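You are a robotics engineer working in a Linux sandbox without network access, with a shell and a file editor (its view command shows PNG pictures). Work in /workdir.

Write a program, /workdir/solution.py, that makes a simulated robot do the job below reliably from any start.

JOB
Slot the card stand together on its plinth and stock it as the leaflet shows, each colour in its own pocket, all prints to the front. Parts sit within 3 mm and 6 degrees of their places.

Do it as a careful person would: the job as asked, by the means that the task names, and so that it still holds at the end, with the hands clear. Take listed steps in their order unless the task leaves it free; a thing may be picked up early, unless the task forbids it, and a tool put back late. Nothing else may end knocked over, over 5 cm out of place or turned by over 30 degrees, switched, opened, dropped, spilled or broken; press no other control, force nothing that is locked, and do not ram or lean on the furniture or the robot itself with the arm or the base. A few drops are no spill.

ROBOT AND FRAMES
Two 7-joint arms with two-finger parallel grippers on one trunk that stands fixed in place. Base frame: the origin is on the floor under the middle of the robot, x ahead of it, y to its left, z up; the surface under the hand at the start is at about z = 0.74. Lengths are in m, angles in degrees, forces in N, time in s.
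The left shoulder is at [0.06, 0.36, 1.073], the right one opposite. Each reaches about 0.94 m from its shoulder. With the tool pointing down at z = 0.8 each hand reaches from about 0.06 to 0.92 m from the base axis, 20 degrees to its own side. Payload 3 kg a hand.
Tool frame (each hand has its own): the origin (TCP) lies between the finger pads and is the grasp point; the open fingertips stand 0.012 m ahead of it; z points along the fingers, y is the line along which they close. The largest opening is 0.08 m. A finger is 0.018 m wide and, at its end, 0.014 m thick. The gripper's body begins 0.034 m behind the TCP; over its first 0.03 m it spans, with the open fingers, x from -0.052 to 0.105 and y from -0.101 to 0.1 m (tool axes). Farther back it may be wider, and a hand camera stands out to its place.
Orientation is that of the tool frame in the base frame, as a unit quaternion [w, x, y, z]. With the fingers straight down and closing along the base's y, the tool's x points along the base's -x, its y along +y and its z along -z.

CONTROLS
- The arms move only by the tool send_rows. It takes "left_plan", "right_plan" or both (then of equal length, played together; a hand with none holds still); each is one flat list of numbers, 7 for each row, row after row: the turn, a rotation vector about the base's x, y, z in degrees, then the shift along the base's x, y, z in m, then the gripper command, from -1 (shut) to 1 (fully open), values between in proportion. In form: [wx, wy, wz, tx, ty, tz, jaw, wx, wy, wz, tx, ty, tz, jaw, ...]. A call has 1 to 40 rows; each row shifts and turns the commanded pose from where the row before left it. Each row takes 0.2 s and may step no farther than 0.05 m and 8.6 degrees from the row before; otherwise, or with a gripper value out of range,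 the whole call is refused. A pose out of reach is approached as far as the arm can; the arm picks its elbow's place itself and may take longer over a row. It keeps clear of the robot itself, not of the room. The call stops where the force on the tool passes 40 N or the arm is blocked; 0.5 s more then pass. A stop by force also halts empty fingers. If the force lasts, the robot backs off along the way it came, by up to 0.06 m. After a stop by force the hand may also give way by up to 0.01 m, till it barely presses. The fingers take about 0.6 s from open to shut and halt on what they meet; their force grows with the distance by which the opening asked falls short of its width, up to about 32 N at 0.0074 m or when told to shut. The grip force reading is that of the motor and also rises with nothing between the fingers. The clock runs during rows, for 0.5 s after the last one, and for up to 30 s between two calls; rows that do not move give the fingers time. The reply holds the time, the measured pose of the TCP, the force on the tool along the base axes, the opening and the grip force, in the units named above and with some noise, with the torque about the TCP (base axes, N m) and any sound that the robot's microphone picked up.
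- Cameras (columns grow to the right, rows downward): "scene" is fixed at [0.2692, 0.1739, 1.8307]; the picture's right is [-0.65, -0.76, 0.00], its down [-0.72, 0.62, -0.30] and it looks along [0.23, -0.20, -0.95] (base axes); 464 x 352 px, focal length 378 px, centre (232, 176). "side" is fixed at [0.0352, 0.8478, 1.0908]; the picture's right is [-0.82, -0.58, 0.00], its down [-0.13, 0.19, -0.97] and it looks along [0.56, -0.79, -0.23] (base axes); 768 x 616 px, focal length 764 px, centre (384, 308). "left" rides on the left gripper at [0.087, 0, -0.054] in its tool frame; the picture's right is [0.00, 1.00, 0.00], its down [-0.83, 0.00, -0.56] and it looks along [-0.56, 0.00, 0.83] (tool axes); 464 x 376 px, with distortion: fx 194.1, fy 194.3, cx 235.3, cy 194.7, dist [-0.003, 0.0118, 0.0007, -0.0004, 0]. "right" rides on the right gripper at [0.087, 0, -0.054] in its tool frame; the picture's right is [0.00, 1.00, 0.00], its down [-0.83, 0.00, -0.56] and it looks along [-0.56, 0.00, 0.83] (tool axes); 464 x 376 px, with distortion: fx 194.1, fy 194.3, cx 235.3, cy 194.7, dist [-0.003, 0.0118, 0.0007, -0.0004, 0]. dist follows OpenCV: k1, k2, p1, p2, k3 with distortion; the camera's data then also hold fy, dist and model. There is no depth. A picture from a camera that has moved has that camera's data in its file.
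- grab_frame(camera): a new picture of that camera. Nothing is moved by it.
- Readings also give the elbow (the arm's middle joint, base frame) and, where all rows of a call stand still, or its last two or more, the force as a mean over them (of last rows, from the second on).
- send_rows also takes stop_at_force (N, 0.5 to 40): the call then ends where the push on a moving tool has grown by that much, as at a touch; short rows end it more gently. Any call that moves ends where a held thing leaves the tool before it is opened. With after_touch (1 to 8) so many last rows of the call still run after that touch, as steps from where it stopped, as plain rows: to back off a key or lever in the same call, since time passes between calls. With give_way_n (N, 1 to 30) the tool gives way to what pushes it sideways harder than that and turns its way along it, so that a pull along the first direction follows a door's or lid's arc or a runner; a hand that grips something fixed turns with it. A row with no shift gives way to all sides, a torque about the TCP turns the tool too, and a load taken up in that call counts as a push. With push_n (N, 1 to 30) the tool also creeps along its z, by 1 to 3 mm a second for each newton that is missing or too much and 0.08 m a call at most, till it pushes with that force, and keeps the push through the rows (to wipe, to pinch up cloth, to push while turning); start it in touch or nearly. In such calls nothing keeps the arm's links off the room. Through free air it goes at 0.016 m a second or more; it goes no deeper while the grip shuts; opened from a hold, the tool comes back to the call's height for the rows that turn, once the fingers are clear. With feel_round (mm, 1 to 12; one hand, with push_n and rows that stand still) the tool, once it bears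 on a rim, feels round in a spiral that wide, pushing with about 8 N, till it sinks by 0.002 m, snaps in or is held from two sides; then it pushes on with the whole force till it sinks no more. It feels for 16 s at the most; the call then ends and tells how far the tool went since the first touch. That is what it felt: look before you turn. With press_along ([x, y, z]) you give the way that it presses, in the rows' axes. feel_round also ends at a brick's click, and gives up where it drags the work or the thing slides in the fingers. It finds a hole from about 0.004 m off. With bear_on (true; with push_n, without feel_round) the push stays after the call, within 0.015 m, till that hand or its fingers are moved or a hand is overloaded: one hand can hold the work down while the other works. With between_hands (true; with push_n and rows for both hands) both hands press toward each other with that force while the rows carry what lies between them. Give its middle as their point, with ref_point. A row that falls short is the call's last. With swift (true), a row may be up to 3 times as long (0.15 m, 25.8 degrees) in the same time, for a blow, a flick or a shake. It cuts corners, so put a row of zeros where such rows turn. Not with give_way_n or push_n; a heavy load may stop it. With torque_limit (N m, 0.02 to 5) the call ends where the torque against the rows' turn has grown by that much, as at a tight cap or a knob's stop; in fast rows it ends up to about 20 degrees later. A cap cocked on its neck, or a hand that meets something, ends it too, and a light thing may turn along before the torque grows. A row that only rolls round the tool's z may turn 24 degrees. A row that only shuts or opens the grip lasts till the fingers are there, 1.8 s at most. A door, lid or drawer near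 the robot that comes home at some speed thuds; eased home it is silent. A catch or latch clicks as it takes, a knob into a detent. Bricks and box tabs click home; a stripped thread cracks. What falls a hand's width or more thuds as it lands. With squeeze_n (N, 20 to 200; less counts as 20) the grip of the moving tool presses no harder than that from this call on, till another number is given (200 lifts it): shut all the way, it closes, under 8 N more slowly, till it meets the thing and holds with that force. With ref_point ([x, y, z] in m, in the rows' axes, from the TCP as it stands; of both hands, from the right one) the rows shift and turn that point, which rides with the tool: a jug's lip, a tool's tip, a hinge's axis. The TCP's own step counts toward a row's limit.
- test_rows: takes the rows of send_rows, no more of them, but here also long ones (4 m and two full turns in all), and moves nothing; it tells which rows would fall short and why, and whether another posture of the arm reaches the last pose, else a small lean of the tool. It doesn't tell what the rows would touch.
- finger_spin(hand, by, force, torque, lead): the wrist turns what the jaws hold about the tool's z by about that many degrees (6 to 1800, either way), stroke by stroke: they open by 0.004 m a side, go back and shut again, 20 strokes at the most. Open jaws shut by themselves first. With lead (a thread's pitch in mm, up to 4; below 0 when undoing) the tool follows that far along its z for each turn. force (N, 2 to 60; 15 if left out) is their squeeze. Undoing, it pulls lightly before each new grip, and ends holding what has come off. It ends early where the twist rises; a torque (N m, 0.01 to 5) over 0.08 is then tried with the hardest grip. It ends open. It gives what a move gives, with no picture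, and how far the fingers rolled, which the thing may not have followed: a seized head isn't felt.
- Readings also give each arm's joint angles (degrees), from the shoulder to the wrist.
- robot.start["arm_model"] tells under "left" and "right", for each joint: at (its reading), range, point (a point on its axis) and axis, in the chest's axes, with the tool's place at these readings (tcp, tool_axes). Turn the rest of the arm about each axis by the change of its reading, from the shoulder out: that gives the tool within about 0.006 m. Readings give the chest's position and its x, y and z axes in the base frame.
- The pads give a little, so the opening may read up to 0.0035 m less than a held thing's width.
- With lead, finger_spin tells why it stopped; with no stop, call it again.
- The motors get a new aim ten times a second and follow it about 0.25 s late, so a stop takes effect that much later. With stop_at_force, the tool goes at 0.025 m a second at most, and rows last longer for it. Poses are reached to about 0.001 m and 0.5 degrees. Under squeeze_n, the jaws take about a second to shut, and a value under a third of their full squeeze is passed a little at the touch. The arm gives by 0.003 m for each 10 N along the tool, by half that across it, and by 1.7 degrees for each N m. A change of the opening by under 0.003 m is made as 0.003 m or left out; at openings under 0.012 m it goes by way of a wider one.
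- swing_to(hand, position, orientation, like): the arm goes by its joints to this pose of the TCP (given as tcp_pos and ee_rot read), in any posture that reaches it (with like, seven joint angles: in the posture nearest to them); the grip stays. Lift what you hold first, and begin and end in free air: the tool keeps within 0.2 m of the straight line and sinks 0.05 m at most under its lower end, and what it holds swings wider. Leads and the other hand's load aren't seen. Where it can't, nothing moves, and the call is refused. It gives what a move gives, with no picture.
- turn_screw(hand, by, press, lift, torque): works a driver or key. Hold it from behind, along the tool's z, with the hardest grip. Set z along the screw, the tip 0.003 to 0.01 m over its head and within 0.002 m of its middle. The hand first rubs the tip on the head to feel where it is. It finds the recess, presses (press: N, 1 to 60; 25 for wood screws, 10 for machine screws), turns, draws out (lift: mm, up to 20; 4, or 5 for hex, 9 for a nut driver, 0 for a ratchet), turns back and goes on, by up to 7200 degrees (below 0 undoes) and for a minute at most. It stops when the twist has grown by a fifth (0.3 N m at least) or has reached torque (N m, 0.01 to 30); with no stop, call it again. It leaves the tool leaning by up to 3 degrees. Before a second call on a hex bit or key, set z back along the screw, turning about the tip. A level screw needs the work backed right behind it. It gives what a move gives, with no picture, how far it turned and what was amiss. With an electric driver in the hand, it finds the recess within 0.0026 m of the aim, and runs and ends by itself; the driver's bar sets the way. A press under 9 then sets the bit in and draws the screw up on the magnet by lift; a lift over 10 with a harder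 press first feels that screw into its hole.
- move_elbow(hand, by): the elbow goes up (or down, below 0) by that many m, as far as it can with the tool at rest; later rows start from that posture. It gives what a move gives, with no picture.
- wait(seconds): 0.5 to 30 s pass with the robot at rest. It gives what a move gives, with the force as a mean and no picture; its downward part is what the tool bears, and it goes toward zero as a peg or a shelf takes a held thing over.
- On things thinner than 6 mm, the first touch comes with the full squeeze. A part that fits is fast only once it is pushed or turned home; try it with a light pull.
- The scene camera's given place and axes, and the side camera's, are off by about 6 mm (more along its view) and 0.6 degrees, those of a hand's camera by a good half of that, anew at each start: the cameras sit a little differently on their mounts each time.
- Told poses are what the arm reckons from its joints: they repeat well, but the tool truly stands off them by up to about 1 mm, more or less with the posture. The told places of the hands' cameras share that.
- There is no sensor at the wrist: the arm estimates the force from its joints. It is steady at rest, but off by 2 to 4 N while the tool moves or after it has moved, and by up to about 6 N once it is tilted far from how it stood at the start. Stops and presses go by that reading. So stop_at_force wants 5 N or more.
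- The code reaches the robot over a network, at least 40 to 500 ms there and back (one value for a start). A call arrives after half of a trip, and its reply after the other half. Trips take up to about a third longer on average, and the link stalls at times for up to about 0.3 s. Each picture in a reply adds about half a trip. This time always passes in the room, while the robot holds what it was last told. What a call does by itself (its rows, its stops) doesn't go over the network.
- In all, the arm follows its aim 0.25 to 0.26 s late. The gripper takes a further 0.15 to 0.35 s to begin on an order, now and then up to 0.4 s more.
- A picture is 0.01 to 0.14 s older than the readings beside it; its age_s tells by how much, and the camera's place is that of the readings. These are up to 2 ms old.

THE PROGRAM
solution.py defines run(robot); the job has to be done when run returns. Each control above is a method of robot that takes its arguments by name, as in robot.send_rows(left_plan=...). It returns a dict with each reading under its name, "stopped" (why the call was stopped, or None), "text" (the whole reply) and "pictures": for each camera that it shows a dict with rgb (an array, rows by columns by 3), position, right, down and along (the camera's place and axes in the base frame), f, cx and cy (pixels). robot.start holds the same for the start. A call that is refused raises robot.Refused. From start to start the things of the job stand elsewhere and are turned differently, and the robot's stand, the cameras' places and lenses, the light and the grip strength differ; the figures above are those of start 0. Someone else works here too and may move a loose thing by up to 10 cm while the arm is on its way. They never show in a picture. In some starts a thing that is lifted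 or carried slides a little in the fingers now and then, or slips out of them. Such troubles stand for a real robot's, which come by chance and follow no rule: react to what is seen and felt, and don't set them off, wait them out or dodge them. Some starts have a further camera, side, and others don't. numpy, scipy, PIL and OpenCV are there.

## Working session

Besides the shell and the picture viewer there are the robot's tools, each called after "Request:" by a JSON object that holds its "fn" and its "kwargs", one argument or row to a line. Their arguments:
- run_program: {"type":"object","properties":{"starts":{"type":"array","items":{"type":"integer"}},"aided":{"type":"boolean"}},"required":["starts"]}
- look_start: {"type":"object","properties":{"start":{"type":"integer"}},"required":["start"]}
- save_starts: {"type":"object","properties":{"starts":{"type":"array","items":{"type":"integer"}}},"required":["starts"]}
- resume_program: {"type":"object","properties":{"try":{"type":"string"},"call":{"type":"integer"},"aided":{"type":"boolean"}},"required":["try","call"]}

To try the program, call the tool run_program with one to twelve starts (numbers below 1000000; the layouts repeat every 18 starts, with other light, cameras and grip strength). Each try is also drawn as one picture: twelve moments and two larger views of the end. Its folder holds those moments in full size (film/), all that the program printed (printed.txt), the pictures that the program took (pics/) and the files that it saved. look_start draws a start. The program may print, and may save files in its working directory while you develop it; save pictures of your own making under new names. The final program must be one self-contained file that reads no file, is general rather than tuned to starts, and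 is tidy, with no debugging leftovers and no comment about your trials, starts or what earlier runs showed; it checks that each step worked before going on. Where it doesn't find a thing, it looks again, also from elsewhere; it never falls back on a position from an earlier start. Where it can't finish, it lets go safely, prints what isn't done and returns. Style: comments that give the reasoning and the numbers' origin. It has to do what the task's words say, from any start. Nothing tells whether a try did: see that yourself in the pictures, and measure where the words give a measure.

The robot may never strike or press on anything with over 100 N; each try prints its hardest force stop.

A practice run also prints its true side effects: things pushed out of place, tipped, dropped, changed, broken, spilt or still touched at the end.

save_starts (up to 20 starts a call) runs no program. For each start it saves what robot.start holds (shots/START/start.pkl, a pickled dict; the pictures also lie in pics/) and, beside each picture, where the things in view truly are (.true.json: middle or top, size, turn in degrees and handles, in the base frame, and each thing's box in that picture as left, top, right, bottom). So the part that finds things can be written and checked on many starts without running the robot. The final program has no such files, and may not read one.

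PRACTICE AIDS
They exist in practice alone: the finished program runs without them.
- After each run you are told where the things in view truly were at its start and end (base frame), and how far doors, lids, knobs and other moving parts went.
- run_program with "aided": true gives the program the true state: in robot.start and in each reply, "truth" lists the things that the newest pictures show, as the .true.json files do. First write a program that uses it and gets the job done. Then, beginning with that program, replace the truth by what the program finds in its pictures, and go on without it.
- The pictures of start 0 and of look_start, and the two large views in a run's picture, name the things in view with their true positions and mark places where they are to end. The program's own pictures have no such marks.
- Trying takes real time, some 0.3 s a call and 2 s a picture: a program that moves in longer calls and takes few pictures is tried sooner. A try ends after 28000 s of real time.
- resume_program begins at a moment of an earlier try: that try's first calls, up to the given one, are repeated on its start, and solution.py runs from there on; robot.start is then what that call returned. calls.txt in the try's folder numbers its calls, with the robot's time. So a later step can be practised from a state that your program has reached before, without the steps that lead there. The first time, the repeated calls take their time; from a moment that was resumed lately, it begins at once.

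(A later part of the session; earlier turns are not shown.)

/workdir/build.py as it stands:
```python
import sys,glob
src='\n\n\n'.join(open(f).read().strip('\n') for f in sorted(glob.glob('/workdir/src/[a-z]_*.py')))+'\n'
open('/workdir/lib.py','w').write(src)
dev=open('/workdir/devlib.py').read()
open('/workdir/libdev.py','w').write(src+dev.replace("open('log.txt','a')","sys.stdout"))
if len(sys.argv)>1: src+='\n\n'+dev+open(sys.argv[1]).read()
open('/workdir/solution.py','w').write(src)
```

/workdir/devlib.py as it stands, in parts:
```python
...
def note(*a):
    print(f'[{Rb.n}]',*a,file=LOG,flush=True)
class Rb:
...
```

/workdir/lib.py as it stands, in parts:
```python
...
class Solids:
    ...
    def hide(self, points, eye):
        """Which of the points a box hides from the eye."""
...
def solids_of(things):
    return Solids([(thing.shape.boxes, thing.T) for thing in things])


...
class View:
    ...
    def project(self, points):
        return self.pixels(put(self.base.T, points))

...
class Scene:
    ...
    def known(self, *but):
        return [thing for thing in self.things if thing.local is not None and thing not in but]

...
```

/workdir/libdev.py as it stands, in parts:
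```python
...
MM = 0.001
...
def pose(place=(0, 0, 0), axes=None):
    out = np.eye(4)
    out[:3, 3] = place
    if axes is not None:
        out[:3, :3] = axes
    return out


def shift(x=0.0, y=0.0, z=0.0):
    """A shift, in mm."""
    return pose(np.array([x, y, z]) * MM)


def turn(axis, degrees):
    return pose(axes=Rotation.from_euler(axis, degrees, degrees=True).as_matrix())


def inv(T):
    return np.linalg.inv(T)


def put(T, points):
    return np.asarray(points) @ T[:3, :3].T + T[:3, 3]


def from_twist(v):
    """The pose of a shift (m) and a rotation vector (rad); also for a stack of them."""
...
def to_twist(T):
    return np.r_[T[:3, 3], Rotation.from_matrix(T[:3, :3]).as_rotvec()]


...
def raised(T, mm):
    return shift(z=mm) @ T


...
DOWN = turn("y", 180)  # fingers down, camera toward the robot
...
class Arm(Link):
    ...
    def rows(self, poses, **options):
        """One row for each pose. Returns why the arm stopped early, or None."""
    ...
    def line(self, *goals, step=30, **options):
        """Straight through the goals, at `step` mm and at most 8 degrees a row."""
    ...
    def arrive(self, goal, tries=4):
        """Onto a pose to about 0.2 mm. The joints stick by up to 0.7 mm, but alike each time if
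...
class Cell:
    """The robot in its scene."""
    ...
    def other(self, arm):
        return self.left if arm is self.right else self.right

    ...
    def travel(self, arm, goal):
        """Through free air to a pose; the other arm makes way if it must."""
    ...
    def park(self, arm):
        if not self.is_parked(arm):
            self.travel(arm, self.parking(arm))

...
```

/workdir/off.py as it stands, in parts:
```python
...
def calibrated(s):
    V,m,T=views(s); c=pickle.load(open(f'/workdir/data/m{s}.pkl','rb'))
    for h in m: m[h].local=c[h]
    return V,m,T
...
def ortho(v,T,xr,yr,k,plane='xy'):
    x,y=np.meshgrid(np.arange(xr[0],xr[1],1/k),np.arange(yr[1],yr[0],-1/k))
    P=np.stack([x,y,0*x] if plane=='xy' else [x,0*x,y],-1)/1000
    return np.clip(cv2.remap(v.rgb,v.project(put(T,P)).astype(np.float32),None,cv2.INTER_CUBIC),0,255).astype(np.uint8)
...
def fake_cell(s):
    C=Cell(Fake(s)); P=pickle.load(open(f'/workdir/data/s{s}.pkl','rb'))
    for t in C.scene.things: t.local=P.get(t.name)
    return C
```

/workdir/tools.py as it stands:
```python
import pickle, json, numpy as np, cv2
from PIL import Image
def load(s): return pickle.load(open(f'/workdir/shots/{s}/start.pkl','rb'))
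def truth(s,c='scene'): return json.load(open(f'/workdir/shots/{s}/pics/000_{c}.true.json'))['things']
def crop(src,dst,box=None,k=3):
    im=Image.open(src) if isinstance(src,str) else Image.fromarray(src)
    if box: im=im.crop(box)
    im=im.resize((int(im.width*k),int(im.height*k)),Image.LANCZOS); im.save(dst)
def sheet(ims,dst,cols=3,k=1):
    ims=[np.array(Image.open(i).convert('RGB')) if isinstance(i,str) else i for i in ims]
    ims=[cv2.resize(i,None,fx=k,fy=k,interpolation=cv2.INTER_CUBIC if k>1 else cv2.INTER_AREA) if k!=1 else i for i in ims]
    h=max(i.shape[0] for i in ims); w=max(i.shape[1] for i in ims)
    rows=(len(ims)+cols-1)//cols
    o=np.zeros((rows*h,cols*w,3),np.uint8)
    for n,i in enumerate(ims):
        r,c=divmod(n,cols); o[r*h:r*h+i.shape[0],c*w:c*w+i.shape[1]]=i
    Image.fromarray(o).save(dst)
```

```bash
cd /workdir; awk '/tray:/{f=1} f' runs/011_start0/log.txt | cut -c1-250 | head -150; ls runs/011_start0
```

```text
[49]     fit 20 tray:0.45/1480 | tray[-0.82  4.05 -0.    0.   -0.   -0.08]
[50]    swing l 0  t 91.2 [598.6 364.2 925.5] F [0.1, 0.0, -1.3] gap 80.1 
[51]     fit 1 cheek 1:0.92/93 | cheek 1[ 0.03  0.01  0.37 -0.48 -0.06  0.24]
[51] p0 left 0.8743699049533007 15.0 15.0
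[52]    send_ l 1  t 92.8 [598.4 364.8 925.1] F [0.0, -0.2, -1.3] gap 15.2 
[53]    swing l 0  t 93.8 [604.9 349.5 888.6] F [0.7, 1.5, -0.4] gap 15.2 
[54]     fit 1 cheek 1:1.00/122 | cheek 1[-0.02  0.36 -0.03 -0.1  -0.2  -0.25]
[54]     fit 2 cheek 1:0.97/219 | cheek 1[ 0.06 -0.29  0.26  0.03  0.01  0.05]
[55]    send_ l 1  t 94.8 [605.4 349.2 868.8] F [1.2, -0.8, 0.3] gap 15.2 
[56]    send_ l 8 {'stop_at_force': 9} t 97.0 [605.4 349.1 833.4] F [-0.2, 0.7, -0.3] gap 15.2 
[57]    send_ l 1  t 98.2 [605.5 349.1 833.4] F [-0.1, 0.8, -0.1] gap 5.1 
[58]    send_ l 5  t 99.8 [604.9 349.3 873.9] F [1.0, 0.7, -1.5] gap 5.1 
[59]    swing r 0  t 103.6 [ 340.  -560.1 1099.8] F [1.6, 1.0, -2.2] gap 80.1 
[60]    send_ l 4  t 105.1 [ 604.9  349.6 1003.5] F [0.3, 0.5, -1.4] gap 5.1 
[61]    swing l 0  t 108.5 [ 557.9 -116.9  866.3] F [1.6, 0.9, -1.6] gap 5.1 
[62]    swing r 0  t 110.8 [ 451.1 -237.4  945.2] F [2.2, -0.6, -1.1] gap 80.1 
[64]     fit 2 plinth:1.00/362 cheek 1:0.86/222 | plinth[-0.64  0.34  0.66  0.01  0.05 -0.03] cheek 1[ 0.15  0.93  0.22  0.73  0.02 -0.03] Link[ 0.11 -0.9   0.39  0.09  0.09 -0.05]
[64]    rel [ 0.34  0.47 36.47  0.81  0.01 -0.22] dist 0.3111416712472987 grip [ 0.15  0.93  0.22  0.73  0.02 -0.03]
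[65]    send_ l 6  t 113.0 [ 558.6 -116.5  843. ] F [1.9, -0.6, -1.2] gap 5.1 
[66]    send_ l 6  t 114.8 [ 558.9 -115.6  844.2] F [1.6, 0.7, -1.0] gap 5.1 
[67]    send_ l 6  t 116.5 [ 558.4 -115.5  842.7] F [2.1, 0.7, -0.1] gap 5.1 
[68]    send_ l 6  t 118.3 [ 558.9 -116.   844.7] F [0.7, 1.4, -1.0] gap 5.1 
[70]     fit 2 plinth:1.00/365 cheek 1:0.91/209 | plinth[ 0.    0.03 -0.04 -0.    0.02  0.01] cheek 1[-0.04  0.05  0.07  0.27 -0.07  0.11] Link[ 0.02 -0.83  0.29  0.1   0.07 -0.01]
[70]    rel [ 0.11  0.02 15.37  0.17 -0.1   0.23] dist 0.31112773662980003 grip [ 0.11  0.97  0.29  1.01 -0.05  0.08]
[71]    send_ l 6  t 120.4 [ 559.2 -116.4  843.5] F [0.9, 0.8, -1.3] gap 5.1 
[72]    send_ l 6  t 122.2 [ 559.1 -116.   842. ] F [0.9, -0.1, -0.5] gap 5.1 
[73]    send_ l 6  t 124.0 [ 558.5 -116.5  844.2] F [-0.4, 0.1, 0.4] gap 5.1 
[74]    send_ l 6  t 125.8 [ 559.4 -115.9  842.9] F [1.5, 0.9, -1.0] gap 5.1 
[76]     fit 2 plinth:0.95/408 cheek 1:0.94/209 | plinth[ 0.17  0.45 -0.04 -0.    0.    0.05] cheek 1[-0.19  0.22  0.32 -0.15 -0.07 -0.1 ] Link[ 0.21 -0.75  0.08  0.11  0.1   0.02]
[76]    rel [-0.94 -0.3  14.16 -0.33  0.17 -0.04] dist 0.31090754779487256 grip [-0.08  1.19  0.61  0.86 -0.12 -0.02]
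[77]    send_ l 9 {'stop_at_force': 6} t 128.9 [ 560.  -116.4  831.2] F [0.7, 0.8, -0.7] gap 5.1 stopped in row 9 (left hand): the force on the tool changed by as much as was asked; the commanded pose now lies on the row's line, as far along as th st
[77]    felt [-0.48  0.35  2.47 -0.33  0.17 -0.04]
[79]     fit 2 plinth:0.94/395 cheek 1:0.92/191 | plinth[-0.4  -0.59  0.06 -0.01 -0.02 -0.  ] cheek 1[-0.09 -0.36 -0.36  0.17  0.07 -0.06] Link[ 0.15 -0.97  0.22  0.08  0.06 -0.04]
[79]    rel [-0.18  0.57  2.02 -0.15  0.26 -0.1 ] dist 0.3110843878292459 grip [-0.18  0.83  0.25  1.03 -0.05 -0.09]
[80]    send_ l 1  t 130.5 [ 559.7 -116.1  831.1] F [0.6, 0.6, -1.3] gap 15.0 
[81]    send_ l 2  t 131.5 [ 560.6 -115.8  886.2] F [1.6, 0.5, -0.2] gap 15.0 
[83]     fit 2 plinth:0.91/404 cheek 1:0.92/179 | plinth[-0.38 -0.45  0.3  -0.    0.02 -0.03] cheek 1[-0.09  0.51 -1.28  0.56 -0.09  0.07] Link[-0.01 -1.11  0.13  0.11  0.07 -0.04]
[83]    final [-0.56  0.76  0.64  0.41  0.17 -0.03]
[84]    swing l 0  t 134.4 [630.9 435.1 918. ] F [1.1, -0.5, -0.7] gap 15.0 
[85]     fit 1 cheek 2:0.99/72 | cheek 2[-0.31  0.44  1.57  0.73 -0.18  0.12]
[85] p1 left 0.5769959072170011 23.0 15.0
[86]    send_ l 1  t 135.8 [631.7 434.3 918. ] F [1.6, -0.3, -0.4] gap 23.1 
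[87]    swing l 0  t 140.1 [647.9 365.8 890.6] F [1.4, 0.2, -0.1] gap 23.1 
[88]     fit 1 cheek 2:0.99/124 | cheek 2[ 0.24 -0.18 -1.19 -1.08 -0.12 -0.09]
[88]     fit 2 cheek 2:0.98/202 | cheek 2[ 0.04  0.73  0.16  1.26 -0.06  0.  ]
[89]    send_ l 1  t 141.1 [648.1 365.7 869.9] F [0.9, 0.9, -0.8] gap 23.1 
[90]    send_ l 8 {'stop_at_force': 9} t 143.2 [647.6 364.5 834.2] F [1.1, 0.5, -0.6] gap 23.1 
[91]    send_ l 1  t 144.6 [648.  364.7 834.4] F [0.5, 0.4, -0.4] gap 5.1 
[92]    send_ l 5  t 146.2 [647.8 364.5 874.7] F [1.6, -0.2, -1.5] gap 5.1 
[93]    send_ l 3  t 147.7 [647.7 365.2 963.5] F [1.1, 0.2, -1.8] gap 5.1 
[94]    swing l 0  t 150.9 [566.8  24.8 957.1] F [0.6, 0.6, 0.0] gap 5.1 
[95]    send_ l 3  t 152.1 [566.7  24.4 867.7] F [0.6, 0.9, -1.3] gap 5.1 
[96]    swing r 0  t 153.6 [459.6 -96.9 945.4] F [1.3, 0.0, -1.6] gap 80.1 
[98]     fit 2 plinth:0.99/321 cheek 2:0.90/212 cheek 1:0.91/264 | plinth[-0.32  0.34 -0.1  -0.01  0.    0.07] cheek 2[-0.02  0.47  0.51 -0.55  0.01  0.  ] Link[ 0.35 -1.46 -0.63 -0.   -0.   -0.02]
[98]    rel [ 0.14 -0.28 37.54 -0.56 -0.02  0.17] dist 0.3105279499289139 grip [-0.02  0.47  0.51 -0.55  0.01  0.  ]
[99]    send_ l 6  t 155.8 [565.7  24.6 844.1] F [0.8, 0.7, -0.6] gap 5.1 
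[100]    send_ l 6  t 157.6 [566.5  24.4 844. ] F [0.3, 0.5, -0.4] gap 5.1 
[101]    send_ l 6  t 159.4 [565.7  25.1 844.5] F [1.5, 1.4, 0.4] gap 5.1 
[102]    send_ l 6  t 161.2 [566.2  24.7 844. ] F [0.7, 0.4, -0.8] gap 5.1 
[104]     fit 2 plinth:0.98/328 cheek 2:0.96/209 cheek 1:0.95/168 | plinth[ 0.01 -0.03 -0.27  0.   -0.01  0.01] cheek 2[-0.02  0.4  -0.18  0.41  0.02  0.06] Link[ 0.34 -1.17 -0.56  0.03 -0.01 -0.02]
[104]    rel [ 0.04  0.2  14.02  0.19  0.02  0.23] dist 0.3107652480438917 grip [-0.03  0.87  0.33 -0.14  0.03  0.06]
[105]    send_ l 6  t 163.3 [565.9  25.  844. ] F [-0.1, 0.1, -0.9] gap 5.1 
[106]    send_ l 6  t 165.1 [566.2  24.4 843.6] F [0.6, 0.5, -0.9] gap 5.1 
[107]    send_ l 6  t 166.9 [566.1  24.5 844. ] F [0.7, 0.7, -1.7] gap 5.1 
[108]    send_ l 6  t 168.7 [566.9  24.1 844.1] F [0.9, 0.2, -0.5] gap 5.1 
[110]     fit 2 plinth:0.97/320 cheek 2:0.94/209 cheek 1:0.93/174 | plinth[ 0.18 -0.   -0.04  0.   -0.01 -0.02] cheek 2[-0.08 -0.08  0.25  0.38 -0.02 -0.03] Link[ 0.39 -1.01 -0.54  0.03  0.01 -0.03]
[110]    rel [ 0.96  0.17 14.7   0.12 -0.46  0.11] dist 0.3108517788558285 grip [-0.11  0.79  0.59  0.24  0.    0.04]
[111]    send_ l 9 {'stop_at_force': 6} t 171.7 [566.9  24.6 831.8] F [0.6, 0.7, -0.6] gap 5.1 stopped in row 9 (left hand): the force on the tool changed by as much as was asked; the commanded pose now lies on the row's line, as far along as th stop
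[111]    felt [ 0.3   0.15  2.4   0.11 -0.35  0.11]
[113]     fit 2 plinth:1.00/295 cheek 2:0.98/184 cheek 1:0.55/154 | plinth[-0.04 -0.57  0.54  0.04  0.03 -0.06] cheek 2[-0.08 -0.31 -0.25 -1.06 -0.02 -0.03] Link[-0.64 -1.35 -0.29  0.03  0.13 -0.04]
[113]    rel [ 0.26  0.34  1.57 -0.98 -0.39  0.13] dist 0.311173550085761 grip [-0.19  0.48  0.34 -0.82 -0.01  0.  ]
[114]    send_ l 1  t 173.3 [566.9  24.5 831.8] F [0.5, 0.5, -0.9] gap 15.0 
[115]    send_ l 2  t 174.2 [566.9  24.8 886.9] F [0.0, 1.4, -0.4] gap 15.0 
[117]     fit 2 plinth:0.99/330 cheek 2:0.63/173 cheek 1:0.40/335 | plinth[-0.    0.33 -0.23  0.01  0.02  0.07] cheek 2[-0.68 -0.02  0.38  1.19  0.51 -0.01] Link[-0.26 -1.28 -0.51  0.01  0.09 -0.01]
[117]    final [-0.32  0.34  1.95  0.2   0.11  0.12]
[118]    swing l 0  t 176.8 [ 548.   377.6 1038.6] F [0.4, 1.4, -0.6] gap 15.0 
[119]    swing l 0  t 179.3 [ 340.2  560.1 1100.2] F [0.1, 0.6, -0.4] gap 15.0 
[120]    swing r 0  t 181.3 [415.8 266.7 900.1] F [2.0, -1.4, -0.4] gap 80.1 
[121]     fit 1 board 1:1.00/102 | board 1[ 0.42  0.51 -0.49 -0.03 -0.11  0.18]
[121] p2 right 1.9513789438323246 15.0 15.0
[122]    send_ r 1  t 183.2 [415.4 266.9 900.2] F [1.9, -1.5, -0.5] gap 14.7 
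[123]    swing r 0  t 185.3 [423.4 329.3 861.5] F [-0.3, 1.1, -0.8] gap 14.7 
[124]     fit 1 board 1:1.00/110 | board 1[ 0.02  0.07  0.28 -0.2  -0.52 -0.02]
[124]     fit 2 board 1:1.00/212 | board 1[-0.08  0.   -0.63  0.02  0.47 -0.  ]
[125]    send_ r 1  t 186.4 [423.1 329.5 841.1] F [0.4, 0.3, 0.2] gap 14.7 
[126]    send_ r 7 {'stop_at_force': 9} t 188.4 [423.  329.3 806.2] F [0.5, -0.5, 0.9] gap 14.7 
[127]    send_ r 1  t 189.6 [423.  329.3 806.3] F [0.4, -0.6, 0.2] gap 4.2 
[128]    send_ r 5  t 191.2 [422.7 329.  845.5] F [0.9, 0.6, -1.5] gap 4.2 
[129]    send_ r 2  t 192.3 [422.9 329.1 901.4] F [1.1, 0.7, -2.3] gap 4.2 
[130]    swing r 0  t 195.1 [473.5 -40.2 956. ] F [0.2, 1.6, -2.3] gap 4.2 
[131]    send_ r 3  t 196.3 [472.7 -39.5 866.6] F [1.0, -0.3, -1.6] gap 4.2 
[132]    swing l 0  t 199.7 [497.4 100.6 971.7] F [1.0, -1.7, 0.1] gap 15.0 
[134]     fit 2 plinth:0.99/344 board 1:0.97/140 cheek 1:0.51/179 cheek 2:0.66/196 | plinth[ 0.54 -0.4  -0.72 -0.03 -0.05  0.03] board 1[ 0.37 -0.02  1.12  0.1   0.84  0.07] Link[-0.16 -0.34 -1.12 -0.11  0.02 -0.  ]
[134]    rel [-0.06  0.33 50.63  0.01  0.99 -0.16] dist 0.30658703925576075 grip [ 0.37 -0.02  1.12  0.1   0.84  0.07]
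[135]    send_ r 6  t 202.0 [472.3 -38.8 841.6] F [1.7, 0.4, -1.1] gap 4.2 
[136]    send_ r 6  t 203.8 [472.6 -39.  841.9] F [-0.1, 0.8, -1.1] gap 4.2 
[137]    send_ r 6  t 205.6 [472.6 -39.  841.6] F [1.6, 0.2, 0.2] gap 4.2 
[139]     fit 2 plinth:0.98/382 board 1:0.93/140 cheek 1:0.45/161 cheek 2:0.61/145 | plinth[ 0.04 -0.17 -0.22 -0.02 -0.01 -0.01] board 1[ 0.08  0.09 -0.18  0.03  0.13  0.02] Link[ 0.28  0.08 -1.15 -0.06 -0.   -0.06]
[139]    rel [ 0.08  0.36 25.97  0.17  0.07  0.03] dist 0.3063987085649117 grip [0.45 0.08 0.94 0.12 0.96 0.09]
[140]    send_ r 6  t 207.7 [472.2 -38.7 841.5] F [1.9, 0.3, -1.2] gap 4.2 
[141]    send_ r 6  t 209.5 [472.3 -39.2 842. ] F [2.0, 0.2, -0.1] gap 4.2 
[142]    send_ r 6  t 211.3 [473.1 -38.4 841.4] F [0.0, 0.8, -0.8] gap 4.2 
[143]    send_ r 6  t 213.1 [472.1 -39.4 841.8] F [0.7, 1.1, 0.0] gap 4.2 
[145]     fit 2 plinth:0.98/379 board 1:0.94/139 cheek 1:0.44/162 cheek 2:0.65/144 | plinth[ 0.21  0.17 -0.03 -0.01 -0.01 -0.01] board 1[-0.08  0.05  0.06  0.05 -0.06  0.03] Link[ 0.04  0.07 -1.44 -0.05  0.   -0.04]
[145]    rel [ 0.23 -0.24 26.25  0.23  0.03 -0.01] dist 0.30612028845466993 grip [0.38 0.12 1.   0.17 0.91 0.12]
[146]    send_ r 15 {'stop_at_force': 6} t 217.4 [472.2 -39.3 816.1] F [2.8, 1.4, -0.6] gap 4.2 stopped in row 15 (right hand): the force on the tool changed by as much as was asked; the commanded pose now lies on the row's line, as far along as  sto
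[146]    felt [-0.29 -0.03  0.54  0.3   0.44 -0.09]
[148]     fit 2 plinth:0.98/370 board 1:0.98/121 cheek 1:0.40/135 cheek 2:0.93/112 | plinth[-0.25  0.17 -0.12  0.04 -0.   -0.  ] board 1[ 0.09 -0.03 -0.76 -0.09  0.26  0.1 ] Link[-0.9   0.16  0.54  0.11  0.04  0.06]
[148]    rel [ 0.05 -0.22 -0.08  0.18  0.7   0.02] dist 0.3080383682718959 grip [0.46 0.1  0.24 0.09 1.17 0.22]
[149]    send_ r 1  t 219.1 [472.2 -39.  816.2] F [2.7, 1.5, -0.9] gap 15.2 
[150]    send_ r 2  t 220.1 [472.1 -38.  871.1] F [0.6, 2.0, -3.0] gap 15.2 
[152]     fit 2 plinth:0.96/364 board 1:0.97/174 cheek 1:0.58/188 cheek 2:0.89/194 | plinth[ 0.22 -0.55  0.17  0.05 -0.07  0.06] board 1[-0.02  0.02 -0.45 -0.2   0.04 -0.12] Link[-0.47 -0.74  0.09 -0.02  0.11  0.05]
[152]    final [-0.12 -0.21 -0.42 -0.02  0.58  0.06]
[153]    swing l 0  t 223.7 [475.4 290.9 920.6] F [-0.7, 0.2, -2.3] gap 15.0 
[154]     fit 1 board 2:0.97/120 | board 2[-0.02  0.06  6.45 -0.1   0.26  0.16]
[154] p3 left 0.8945090187890086 23.0 15.0
[155]    send_ l 1  t 225.1 [475.7 290.5 920.4] F [-0.8, 0.2, -2.6] gap 23.1 
[156]    swing l 0  t 226.4 [466.  342.5 886.4] F [0.1, 0.2, -1.0] gap 23.1 
[157]     fit 1 board 2:0.97/129 | board 2[ 0.    0.23  0.21  0.08 -0.19 -0.  ]
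[157]     fit 2 board 2:0.97/253 | board 2[-0.    0.14  2.26  0.13 -0.57 -0.01]
[158]    send_ l 1  t 227.4 [465.2 343.5 869.6] F [0.3, -0.9, -0.7] gap 23.1 
[159]    send_ l 8 {'stop_at_force': 9} t 229.5 [465.7 344.  834.1] F [0.6, -0.1, -0.1] gap 23.1 
[160]    send_ l 1  t 230.9 [465.6 344.  834.1] F [0.6, -0.3, -0.2] gap 4.4 
[161]    send_ l 5  t 232.5 [465.5 343.8 873.8] F [0.8, 0.4, -2.3] gap 4.4 
[162]    swing r 0  t 235.1 [ 512.1 -351.5 1011.4] F [0.9, -0.5, -1.7] gap 15.2 
[163]    swing r 0  t 237.7 [ 340.3 -560.2 1100. ] F [1.3, 1.3, -3.3] gap 15.2 
[164]    send_ l 2  t 238.8 [465.  343.7 928.5] F [1.5, 0.2, -3.1] gap 4.4 
[165]    swing l 0  t 240.7 [507.3 -43.7 973.7] F [0.7, 0.5, -0.3] gap 4.4 
[166]    send_ l 3  t 241.9 [508.1 -43.2 883.6] F [1.4, 0.6, -1.0] gap 4.4 
[167]    swing r 0  t 244.5 [ 436.8 -165.4  970.7] F [1.4, -0.1, -1.4] gap 15.2 
[169]     fit 2 plinth:0.95/328 board 2:0.77/138 board 1:0.93/228 cheek 1:0.93/123 cheek 2:0.85/161 | plinth[-0.38  0.33  0.44  0.01  0.04 -0.  ] board 2[ 0.01 -0.05  0.04  0.07  0.97  0.14] Link[ 0.19 -0.2   0.44  0.13 -0.02 -0.04]
[169]    rel [ 0.72  0.01 48.76  0.24  1.02  0.2 ] dist 0.3116722256290752 grip [ 0.01 -0.05  0.04  0.07  0.97  0.14]
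[170]    send_ l 6  t 246.8 [508.5 -41.1 860.9] F [1.3, 0.3, -0.9] gap 4.4 
[171]    send_ l 6  t 248.6 [508.5 -41.1 860.9] F [1.4, 1.2, -1.6] gap 4.4 
[172]    send_ l 6  t 250.4 [508.3 -40.8 860.7] F [0.1, 1.3, -0.7] gap 4.4 
[173]    send_ l 6  t 252.1 [508.3 -41.  861. ] F [0.0, 0.3, -1.1] gap 4.4 
[175]     fit 2 plinth:0.95/376 board 2:0.93/138 board 1:0.93/234 cheek 1:0.94/108 cheek 2:0.38/184 | plinth[-0.4   0.44  0.16  0.    0.04 -0.17] board 2[ 1.11  0.01 -4.81 -0.07 -1.86 -0.01] Link[-0.17 -0.44  0.45  0.14  0.02  0.03]
[175]    rel [ 1.64 -0.76 21.11 -0.21 -1.95 -0.13] dist 0.3119364312436553 grip [ 1.04 -0.04 -4.79  0.   -0.88  0.13]
[176]    send_ l 6  t 254.3 [508.8 -42.7 866. ] F [-0.4, 0.8, -1.9] gap 4.4 
[177]    send_ l 6  t 256.1 [508.8 -42.3 866.1] F [1.4, 0.3, -0.9] gap 4.4 
[178]    send_ l 6  t 257.9 [508.3 -42.3 866.2] F [0.7, 0.8, -1.5] gap 4.4 
[179]    send_ l 6  t 259.7 [509.2 -41.8 865.2] F [-0.6, 0.6, -1.1] gap 4.4 
[181]     fit 2 plinth:0.96/349 board 2:0.90/141 board 1:0.94/230 cheek 1:0.96/106 cheek 2:0.89/176 | plinth[ 0.07  0.25  0.06 -0.01 -0.04  0.  ] board 2[-0.32 -0.04 -1.89 -0.03  0.67  0.05] Link[ 0.01 -0.36  0.29  0.15  0.01  0.05]
[181]    rel [-0.52 -0.43 23.32 -0.44  0.54 -0.  ] dist 0.31176688235887157 grip [ 0.75 -0.08 -6.68 -0.03 -0.22  0.18]
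[182]    send_ l 14 {'stop_at_force': 6} t 262.7 [509.  -42.3 850.5] F [0.5, -0.9, -0.5] gap 4.4 stopped in row 10 (left hand): the force on the tool changed by as much as was asked; the commanded pose now lies on the row's line, as far along as t st
[182]    felt [-0.51 -0.13  8.62 -0.13  0.87 -0.09]
[184]     fit 2 plinth:0.98/349 board 2:1.00/132 board 1:0.93/231 cheek 1:0.93/97 cheek 2:0.89/180 | plinth[-0.34 -0.06 -0.23 -0.03 -0.09  0.08] board 2[-0.34 -0.06 -1.56  0.09  0.82  0.07] Link[ 0.38 -0.19  0.56  0.17 -0.07 -0.01]
[184]    rel [-0.52 -0.14  7.3  -0.01  1.79 -0.09] dist 0.3118885363940437 grip [ 0.41 -0.14 -8.24  0.05  0.61  0.25]
[185]    send_ l 2 {'push_n': 10, 'feel_round': 2} t 280.8 [510.1 -40.6 843.3] F [-3.8, 0.8, 7.8] gap 4.4  the left tool went since the first touch:[0.0007, 0.0007, -0.0008]
[185]    felt [-1.59  1.12  0.09  0.17  1.31 -0.57]
calls.txt
film
film.png
log.txt
o0051_p0look.jpg
o0064_p0h0.jpg
o0076_p0h1.jpg
o0079_p0h2.jpg
o0085_p1look.jpg
o0098_p1h0.jpg
o0110_p1h1.jpg
o0113_p1h2.jpg
o0121_p2look.jpg
o0134_p2h0.jpg
o0145_p2h1.jpg
o0148_p2h2.jpg
o0154_p3look.jpg
o0169_p3h0.jpg
o0181_p3h1.jpg
o0184_p3h2.jpg
o0193_p4look.jpg
o0206_p4h0.jpg
o0218_p4h1.jpg
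o0221_p4h2.jpg
pics
printed.txt
s0049_survey.pkl
s0076_p0hover.pkl
s0083_done0.pkl
s0110_p1hover.pkl
s0117_done1.pkl
s0145_p2hover.pkl
s0152_done2.pkl
s0181_p3hover.pkl
s0191_done3.pkl
s0218_p4hover.pkl
solution.py
```

```bash
cd /workdir && awk '/^\[186\]/{f=1} f' runs/011_start0/log.txt | cut -c1-230 | grep -v "send_ . 6 " | head -60; python -c "
from tools import *
im=np.array(Image.open('runs/011_start0/o0184_p3h2.jpg')); print(im.shape)
sheet([im[:900,200:1200],im[100:1000,1392+200:1392+1200]],'v/a.png',2,0.75)"
```

```text
(1128, 2784, 3)
```

View /workdir/v/a.png

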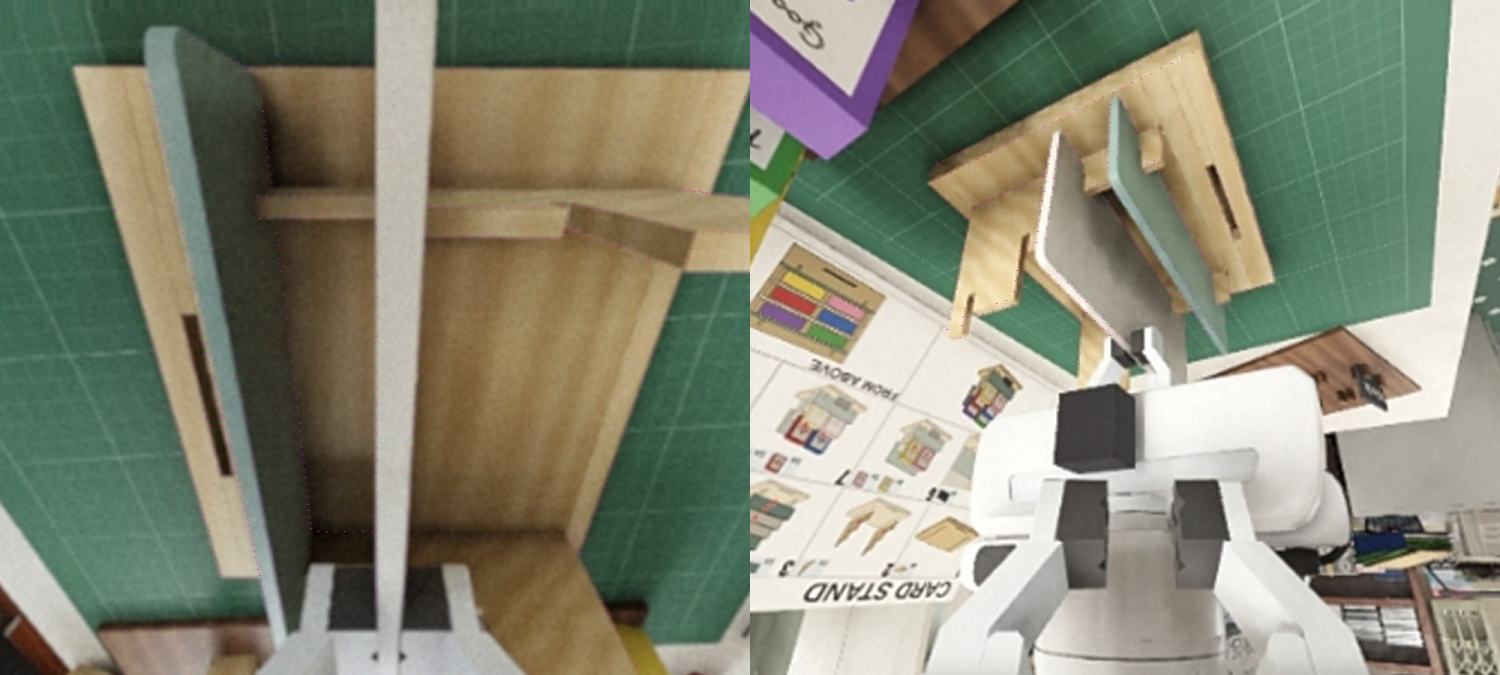

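```bash
cd /workdir && awk '/^\[187\]/{f=1} f' runs/011_start0/log.txt | cut -c1-230 | grep -v "send_ . 6 " | head -60; grep -o "stopped in row.*" runs/011_start0/log.txt | head -1
```

```text
[187]     fit 2 plinth:0.99/334 board 2:0.99/130 board 1:0.95/219 cheek 1:1.00/92 cheek 2:0.86/184 | plinth[ 0.32  0.85  0.04 -0.    0.02  0.07] board 2[ 1.02  0.07  0.8  -0.11 -0.87  0.22] Link[-0.29 -0.44 -0.03  0.12  0.01  0.09
[187]    rel [-0.88  0.32  0.83  0.06  0.43 -0.42] dist 0.3114763685787065 grip [ 1.44 -0.07 -7.45 -0.06 -0.26  0.47]
[188]    send_ l 1  t 283.2 [510.1 -40.6 843.3] F [-0.1, 0.2, -0.8] gap 15.4 
[189]    send_ l 2  t 284.2 [510.1 -39.4 894. ] F [-0.6, -0.3, -0.6] gap 15.4 
[191]     fit 2 plinth:0.98/325 board 2:1.00/205 board 1:0.95/205 cheek 1:0.92/116 cheek 2:0.91/163 | plinth[-0.   -0.11  0.16 -0.01  0.15 -0.05] board 2[ 0.05 -0.34 -0.78 -0.2  -0.46  0.15] Link[-0.3  -0.55  0.13  0.13 -0.01  0.0
[191]    final [-0.85 -0.01  0.05 -0.15 -0.03 -0.27]
[192]    swing l 0  t 286.6 [518.6 305.4 920.7] F [-0.3, 0.4, -1.8] gap 15.4 
[193]     fit 1 board 3:0.96/120 | board 3[-0.01  0.11  6.52 -0.16  0.31  0.17]
[193] p4 left 1.01594447260609 15.0 15.0
[194]    send_ l 1  t 287.6 [518.2 304.2 920.7] F [-0.5, 0.5, -1.8] gap 15.4 
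[195]    swing l 0  t 288.9 [508.4 356.1 886.8] F [0.8, -0.8, -0.7] gap 15.4 
[196]     fit 1 board 3:0.95/130 | board 3[ 0.09  0.3  -0.07  0.15 -0.24  0.03]
[196]     fit 2 board 3:0.93/254 | board 3[ 0.2  -0.    2.16  0.05 -0.92 -0.02]
[197]    send_ l 1  t 289.9 [508.  358.2 868.8] F [0.1, 1.1, -0.3] gap 15.4 
[198]    send_ l 8 {'stop_at_force': 9} t 292.1 [508.3 357.1 833.5] F [-0.2, 0.4, -0.8] gap 15.4 
[199]    send_ l 1  t 293.3 [508.3 357.3 833.6] F [-0.2, 0.3, -0.7] gap 4.4 
[200]    send_ l 5  t 294.9 [508.1 357.6 873.7] F [0.6, 1.2, -1.6] gap 4.4 
[201]    send_ l 3  t 296.1 [507.3 357.4 963.7] F [1.0, 0.5, -2.0] gap 4.4 
[202]    swing l 0  t 298.8 [546.3 -42.8 969. ] F [0.0, -0.2, -0.7] gap 4.4 
[203]    send_ l 2  t 300.5 [545.5 -44.2 914.1] F [-0.1, 0.1, -1.8] gap 4.4 
[204]    swing r 0  t 301.7 [ 474.3 -168.2 1001.1] F [1.3, -1.3, -2.1] gap 15.2 
[206]     fit 2 plinth:0.99/294 board 3:0.58/138 board 1:0.95/227 board 2:0.98/235 cheek 1:0.96/89 cheek 2:0.94/89 | plinth[0.29 0.24 0.21 0.02 0.04 0.07] board 3[-0.56 -0.    0.66 -0.    0.26  0.09] Link[-0.05 -0.24 -0.62  0.1   
[206]    rel [-1.06 -0.22 49.3   0.03  0.34  0.3 ] dist 0.3110211987681325 grip [-0.56 -0.    0.66 -0.    0.26  0.09]
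[212]     fit 2 plinth:0.98/288 board 3:0.67/138 board 1:0.99/207 board 2:0.96/246 cheek 1:0.96/73 cheek 2:0.89/110 | plinth[-0.06 -0.25  0.02  0.02  0.03  0.06] board 3[ 0.99 -0.01 -0.52  0.04 -0.64  0.07] Link[-0.17 -0.22 -0.37 
[212]    rel [ 0.63  0.63 25.55  0.39 -0.64  0.4 ] dist 0.31133253417031165 grip [ 0.43 -0.01  0.14  0.04 -0.38  0.16]
[218]     fit 2 plinth:0.99/284 board 3:0.60/138 board 1:0.98/206 board 2:0.96/245 cheek 1:0.97/70 cheek 2:0.94/109 | plinth[-0.11  0.08  0.11  0.03  0.01 -0.14] board 3[ 0.88  0.02  0.03 -0.03 -0.59  0.05] Link[ 0.02 -0.39 -0.1  
[218]    rel [ 0.73 -0.06 25.75  0.15 -0.75  0.02] dist 0.311581076225989 grip [ 1.31  0.01  0.17  0.01 -0.97  0.21]
[219]    send_ l 15 {'stop_at_force': 6} t 319.9 [545.7 -45.2 879.5] F [-0.6, 0.6, 0.2] gap 4.4 stopped in row 9 (left hand): the force on the tool changed by as much as was asked; the commanded pose now lies on the row's line, as
[219]    felt [ 1.08  0.59 14.15  0.3  -0.42  0.02]
[221]     fit 2 plinth:0.98/289 board 3:0.60/131 board 1:1.00/210 board 2:0.97/239 cheek 1:0.93/67 cheek 2:0.43/126 | plinth[ 0.08  0.   -0.09  0.01  0.05  0.05] board 3[-0.61  0.02 -0.28 -0.05 -0.12 -0.02] Link[-0.23 -0.5  -0.27 
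[221]    rel [ 0.38  0.62 13.95  0.25 -0.59 -0.06] dist 0.31142925574259006 grip [ 0.7   0.03 -0.12 -0.04 -1.08  0.19]
[222]    send_ l 2 {'push_n': 10, 'feel_round': 2} t 337.6 [547.3 -44.9 878.2] F [-0.7, 1.2, 6.1] gap 4.4  the left tool went since the first touch:[0.0013, 0.0004, -0.0012]
[222]    felt [ 0.43  2.21 12.65  0.25 -0.91 -0.62]
[224]     fit 2 plinth:0.98/287 board 3:0.62/132 board 1:0.99/212 board 2:0.99/237 cheek 1:0.97/65 cheek 2:0.84/122 | plinth[ 1.03  1.69 -0.09 -0.   -0.03 -0.03] board 3[ 0.02 -0.07 -0.37  0.11  0.88  0.17] Link[ 0.04 -0.06 -0.08 
[224]    rel [-0.57  0.45 12.38  0.37 -0.   -0.41] dist 0.31162880144930116 grip [ 0.73 -0.04 -0.48  0.06 -0.21  0.36]
[224] Traceback (most recent call last):
  File "solution.py", line 1440, in run
    tight(J,part,seat,f'p{i}'); snap(J,f'done{i}')
    ~~~~~^^^^^^^^^^^^^^^^^^^^^
  File "solution.py", line 1429, in tight
    if mm(inv(P.T@goal)@part.T)[2]>3: raise Trouble('not in')
                                      ^^^^^^^^^^^^^^^^^^^^^^^
<run_path>.Trouble: not in

stopped in row 9 (left hand): the force on the tool changed by as much as was asked; the commanded pose now lies on the row's line, as far along as th stopped in row 9 (left hand):the force on the tool changed by as much as was asked; the commanded pose now lies on the row's line, as far along as the tool got
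```

```bash
cd /workdir
cat > x3.py <<'E'
def run(robot):
    robot=Rb(robot); J=Cell(robot); rng=np.random.default_rng(0); R={}
    J.unseen=0
    for arm,yaw in ((J.left,90),(J.right,-90)):
        J.park(J.other(arm))
        G0=pose([0.52,0.0,0.92])@turn('z',yaw)@DOWN
        J.travel(arm,raised(G0,40))
        def err(G):
            F=np.array([[70,0,75],[-70,0,75]])*MM
            return ((put(arm.tool,F)-put(G,F))/MM).ravel()
        for m in 'ABCD':
            for i in range(8):
                G=shift(*rng.normal(size=3)*8)@G0@turn('z',rng.normal()*2)
                arm.line(raised(G,35)); arm.line(shift(-1.5)@G,step=5)
                n=0
                if m=='A': arm.rows([G]*2)
                if m=='B':
                    arm.rows([G]*2)
                    for n in range(1,7):
                        e=err(G).reshape(2,3)[:,:2]
                        if abs(e).max()<.3: break
                        arm.rows([arm.aim@from_twist(-0.5*to_twist(inv(G)@arm.tool))]*2)
                if m=='C':
                    arm.rows([G@turn('z',.6*a*np.cos(k*2.4+1))@shift(1.2*a*np.cos(k*np.pi/2),1.2*a*np.sin(k*np.pi/2),1.2*a*np.cos(k*1.9)) for k,a in enumerate(np.linspace(1,0,16))])
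                if m=='D': arm.rows([G]*12)
                e0=err(G)
                arm.line(raised(arm.aim,-4),step=2); e1=err(raised(G,-4))
                R.setdefault((arm.name,m),[]).append(np.r_[e0,e1,n])
    for k,v in R.items():
        v=np.array(v); note('RES',k,'mean',v.mean(0),'sd',v.std(0))
E
python build.py x3.py
```

```text
(no output)
```

Request:
{"fn": "run_program", "kwargs": {
  "starts": [5]
}}

```text
start 5: the program crashed; ended at 3 s after 1 calls; force stops 0; side effects: none; picture: runs/012_start5/film.png
truly, at the start (base frame, m): card stand plinth middle [0.457, -0.013, 0.748], turned -92.0 degrees; price sign middle [0.316, 0.361, 0.77], turned -100.0 degrees; low cross board middle [0.36, 0.353, 0.777], turned -100.0 degrees; cross board middle [0.404, 0.346, 0.792], turned -100.0 degrees; cross board middle [0.449, 0.338, 0.792], turned -100.0 degrees; tall cross board middle [0.493, 0.33, 0.797], turned -100.0 degrees; stepped cheek middle [0.537, 0.322, 0.802], turned -100.0 degrees; stepped cheek middle [0.582, 0.314, 0.802], turned -100.0 degrees; pocket shelf middle [0.295, -0.26, 0.778], turned -90.0 degrees; pocket shelf middle [0.354, -0.26, 0.778], turned -90.0 degrees; pocket shelf middle [0.413, -0.26, 0.778], turned -90.0 degrees; note card pack middle [0.543, -0.445, 0.752], turned -151.0 degrees; note card pack middle [0.568, -0.195, 0.798], turned 90.0 degrees; note card pack middle [0.395, -0.415, 0.79], turned 42.0 degrees; note card pack middle [0.652, -0.329, 0.79], turned 127.0 degrees; note card pack middle [0.528, -0.204, 0.798], turned -90.0 degrees
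truly, at the end (base frame, m): card stand plinth middle [0.457, -0.013, 0.748], turned -92.0 degrees; price sign middle [0.316, 0.361, 0.77], turned -100.0 degrees; low cross board middle [0.36, 0.353, 0.777], turned -100.0 degrees; cross board middle [0.404, 0.346, 0.792], turned -100.0 degrees; cross board middle [0.449, 0.338, 0.792], turned -100.0 degrees; tall cross board middle [0.493, 0.33, 0.797], turned -100.0 degrees; stepped cheek middle [0.537, 0.322, 0.802], turned -100.0 degrees; stepped cheek middle [0.582, 0.314, 0.802], turned -100.0 degrees; pocket shelf middle [0.295, -0.26, 0.778], turned -90.0 degrees; pocket shelf middle [0.354, -0.26, 0.778], turned -90.0 degrees; pocket shelf middle [0.413, -0.26, 0.778], turned -90.0 degrees; note card pack middle [0.543, -0.445, 0.752], turned -151.0 degrees; note card pack middle [0.568, -0.195, 0.798], turned 90.0 degrees; note card pack middle [0.395, -0.415, 0.79], turned 42.0 degrees; note card pack middle [0.652, -0.329, 0.79], turned 127.0 degrees; note card pack middle [0.528, -0.204, 0.798], turned -90.0 degrees
Traceback (most recent call last):
  File "solution.py", line 1399, in run
    J.travel(arm,raised(G0,40))
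    ~~~~~~~~^^^^^^^^^^^^^^^^^^^
  File "solution.py", line 1046, in travel
    raise Trouble(f"the {arm.name} hand does not reach there")
<run_path>.Trouble: the left hand does not reach there
```

```bash
cd /workdir && grep RES runs/012_start5/log.txt | sed 's/sd/\n      sd/'; tail -3 runs/012_start5/printed.txt
```

```text
  File "solution.py", line 1046, in travel
    raise Trouble(f"the {arm.name} hand does not reach there")
<run_path>.Trouble: the left hand does not reach there
```

```bash
cd /workdir && sed -i 's/((J.left,90),(J.right,-90))/((J.left,-90),(J.right,90))/' x3.py && python build.py x3.py
```

```text
(no output)
```

Request:
{"fn": "run_program", "kwargs": {
  "starts": [5]
}}

```text
start 5: the program ran to its end; ended at 488 s after 323 calls; force stops 0; side effects: none; picture: runs/013_start5/film.png
truly, at the start (base frame, m): card stand plinth middle [0.457, -0.013, 0.748], turned -92.0 degrees; price sign middle [0.316, 0.361, 0.77], turned -100.0 degrees; low cross board middle [0.36, 0.353, 0.777], turned -100.0 degrees; cross board middle [0.404, 0.346, 0.792], turned -100.0 degrees; cross board middle [0.449, 0.338, 0.792], turned -100.0 degrees; tall cross board middle [0.493, 0.33, 0.797], turned -100.0 degrees; stepped cheek middle [0.537, 0.322, 0.802], turned -100.0 degrees; stepped cheek middle [0.582, 0.314, 0.802], turned -100.0 degrees; pocket shelf middle [0.295, -0.26, 0.778], turned -90.0 degrees; pocket shelf middle [0.354, -0.26, 0.778], turned -90.0 degrees; pocket shelf middle [0.413, -0.26, 0.778], turned -90.0 degrees; note card pack middle [0.543, -0.445, 0.752], turned -151.0 degrees; note card pack middle [0.568, -0.195, 0.798], turned 90.0 degrees; note card pack middle [0.395, -0.415, 0.79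], turned 42.0 degrees; note card pack middle [0.652, -0.329, 0.79], turned 127.0 degrees; note card pack middle [0.528, -0.204, 0.798], turned -90.0 degrees
truly, at the end (base frame, m): card stand plinth middle [0.457, -0.013, 0.748], turned -92.0 degrees; price sign middle [0.316, 0.361, 0.77], turned -100.0 degrees; low cross board middle [0.36, 0.353, 0.777], turned -100.0 degrees; cross board middle [0.404, 0.346, 0.792], turned -100.0 degrees; cross board middle [0.449, 0.338, 0.792], turned -100.0 degrees; tall cross board middle [0.493, 0.33, 0.797], turned -100.0 degrees; stepped cheek middle [0.537, 0.322, 0.802], turned -100.0 degrees; stepped cheek middle [0.582, 0.314, 0.802], turned -100.0 degrees; pocket shelf middle [0.295, -0.26, 0.778], turned -90.0 degrees; pocket shelf middle [0.354, -0.26, 0.778], turned -90.0 degrees; pocket shelf middle [0.413, -0.26, 0.778], turned -90.0 degrees; note card pack middle [0.543, -0.445, 0.752], turned -151.0 degrees; note card pack middle [0.568, -0.195, 0.798], turned 90.0 degrees; note card pack middle [0.395, -0.415, 0.79], turned 42.0 degrees; note card pack middle [0.652, -0.329, 0.79], turned 127.0 degrees; note card pack middle [0.528, -0.204, 0.798], turned -90.0 degrees
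```

```bash
cd /workdir && grep RES runs/013_start5/log.txt | sed 's/sd/\n                         sd/'
```

```text
[323] RES ('left', 'A') mean [-0.11 -0.11 -0.07 -0.15 -0.11 -0.02  0.03 -0.13  0.06 -0.01 -0.14  0.11  0.  ] 
                         sd [0.4  0.21 0.2  0.4  0.21 0.3  0.28 0.2  0.18 0.37 0.2  0.22 0.  ]
[323] RES ('left', 'B') mean [ 0.16 -0.07 -0.04  0.15 -0.08  0.19  0.21 -0.17 -0.11  0.2  -0.18  0.11  3.12] 
                         sd [0.26 0.13 0.35 0.28 0.13 0.25 0.27 0.2  0.28 0.34 0.2  0.35 2.32]
[323] RES ('left', 'C') mean [-0.17 -0.08 -0.03 -0.18 -0.07  0.24 -0.14 -0.17 -0.09 -0.15 -0.16  0.22  0.  ] 
                         sd [0.39 0.23 0.23 0.26 0.23 0.14 0.4  0.26 0.2  0.29 0.26 0.23 0.  ]
[323] RES ('left', 'D') mean [-0.31 -0.2  -0.04 -0.11 -0.21  0.08 -0.28 -0.15  0.04 -0.03 -0.15  0.11  0.  ] 
                         sd [0.31 0.28 0.39 0.21 0.28 0.32 0.31 0.24 0.31 0.21 0.23 0.18 0.  ]
[323] RES ('right', 'A') mean [-0.07 -0.01  0.04 -0.23 -0.01  0.01 -0.18  0.07 -0.17 -0.34  0.07 -0.2   0.  ] 
                         sd [0.34 0.28 0.24 0.32 0.28 0.25 0.19 0.16 0.22 0.21 0.15 0.29 0.  ]
[323] RES ('right', 'B') mean [-0.08  0.01  0.13 -0.    0.01  0.03 -0.03 -0.18  0.06  0.02 -0.18 -0.17  5.38] 
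                         sd [0.35 0.31 0.37 0.33 0.31 0.2  0.35 0.3  0.33 0.37 0.3  0.56 1.65]
[323] RES ('right', 'C') mean [ 0.05  0.31 -0.21 -0.19  0.32  0.09  0.24  0.39 -0.21  0.    0.4   0.09  0.  ] 
                         sd [0.12 0.37 0.17 0.19 0.37 0.16 0.18 0.17 0.32 0.17 0.18 0.14 0.  ]
[323] RES ('right', 'D') mean [ 0.03  0.16 -0.07 -0.28  0.16  0.03 -0.    0.25 -0.13 -0.31  0.25 -0.01  0.  ] 
                         sd [0.38 0.28 0.32 0.43 0.29 0.21 0.28 0.29 0.31 0.27 0.3  0.27 0.  ]
```

```bash
cd /workdir
cat > t2.py <<'E'
from off import *
ims=[]
for s in (0,1,5,8):
    V,m,T=calibrated(s); C=fake_cell(s); S=C.scene
    for p in S.packs:
        P=np.array([[x,-12.5,z] for x in (-25,0,25) for z in (-35,0,35)])*MM
        best=None
        for v in V:
            e=put(inv(p.T),v.eye); W=put(p.T,P); u=v.project(W)
            ok=(u>5).all(1)&(u<np.array(v.size)-5).all(1)&~solids_of(S.known(p)).hide(W,v.eye)&~v.robot.hide(W,v.eye)
            q=ok.mean()**2*(-e[1]-.012)/np.linalg.norm(e)**2
            if best is None or q>best[0]: best=q,v
        ims.append(ortho(best[1],p.T@shift(0,-12,0),(-42,42),(-54,54),2,'xz'))
sheet(ims,'v/a.png',8)
E
python t2.py
```

```text
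(no output)
```

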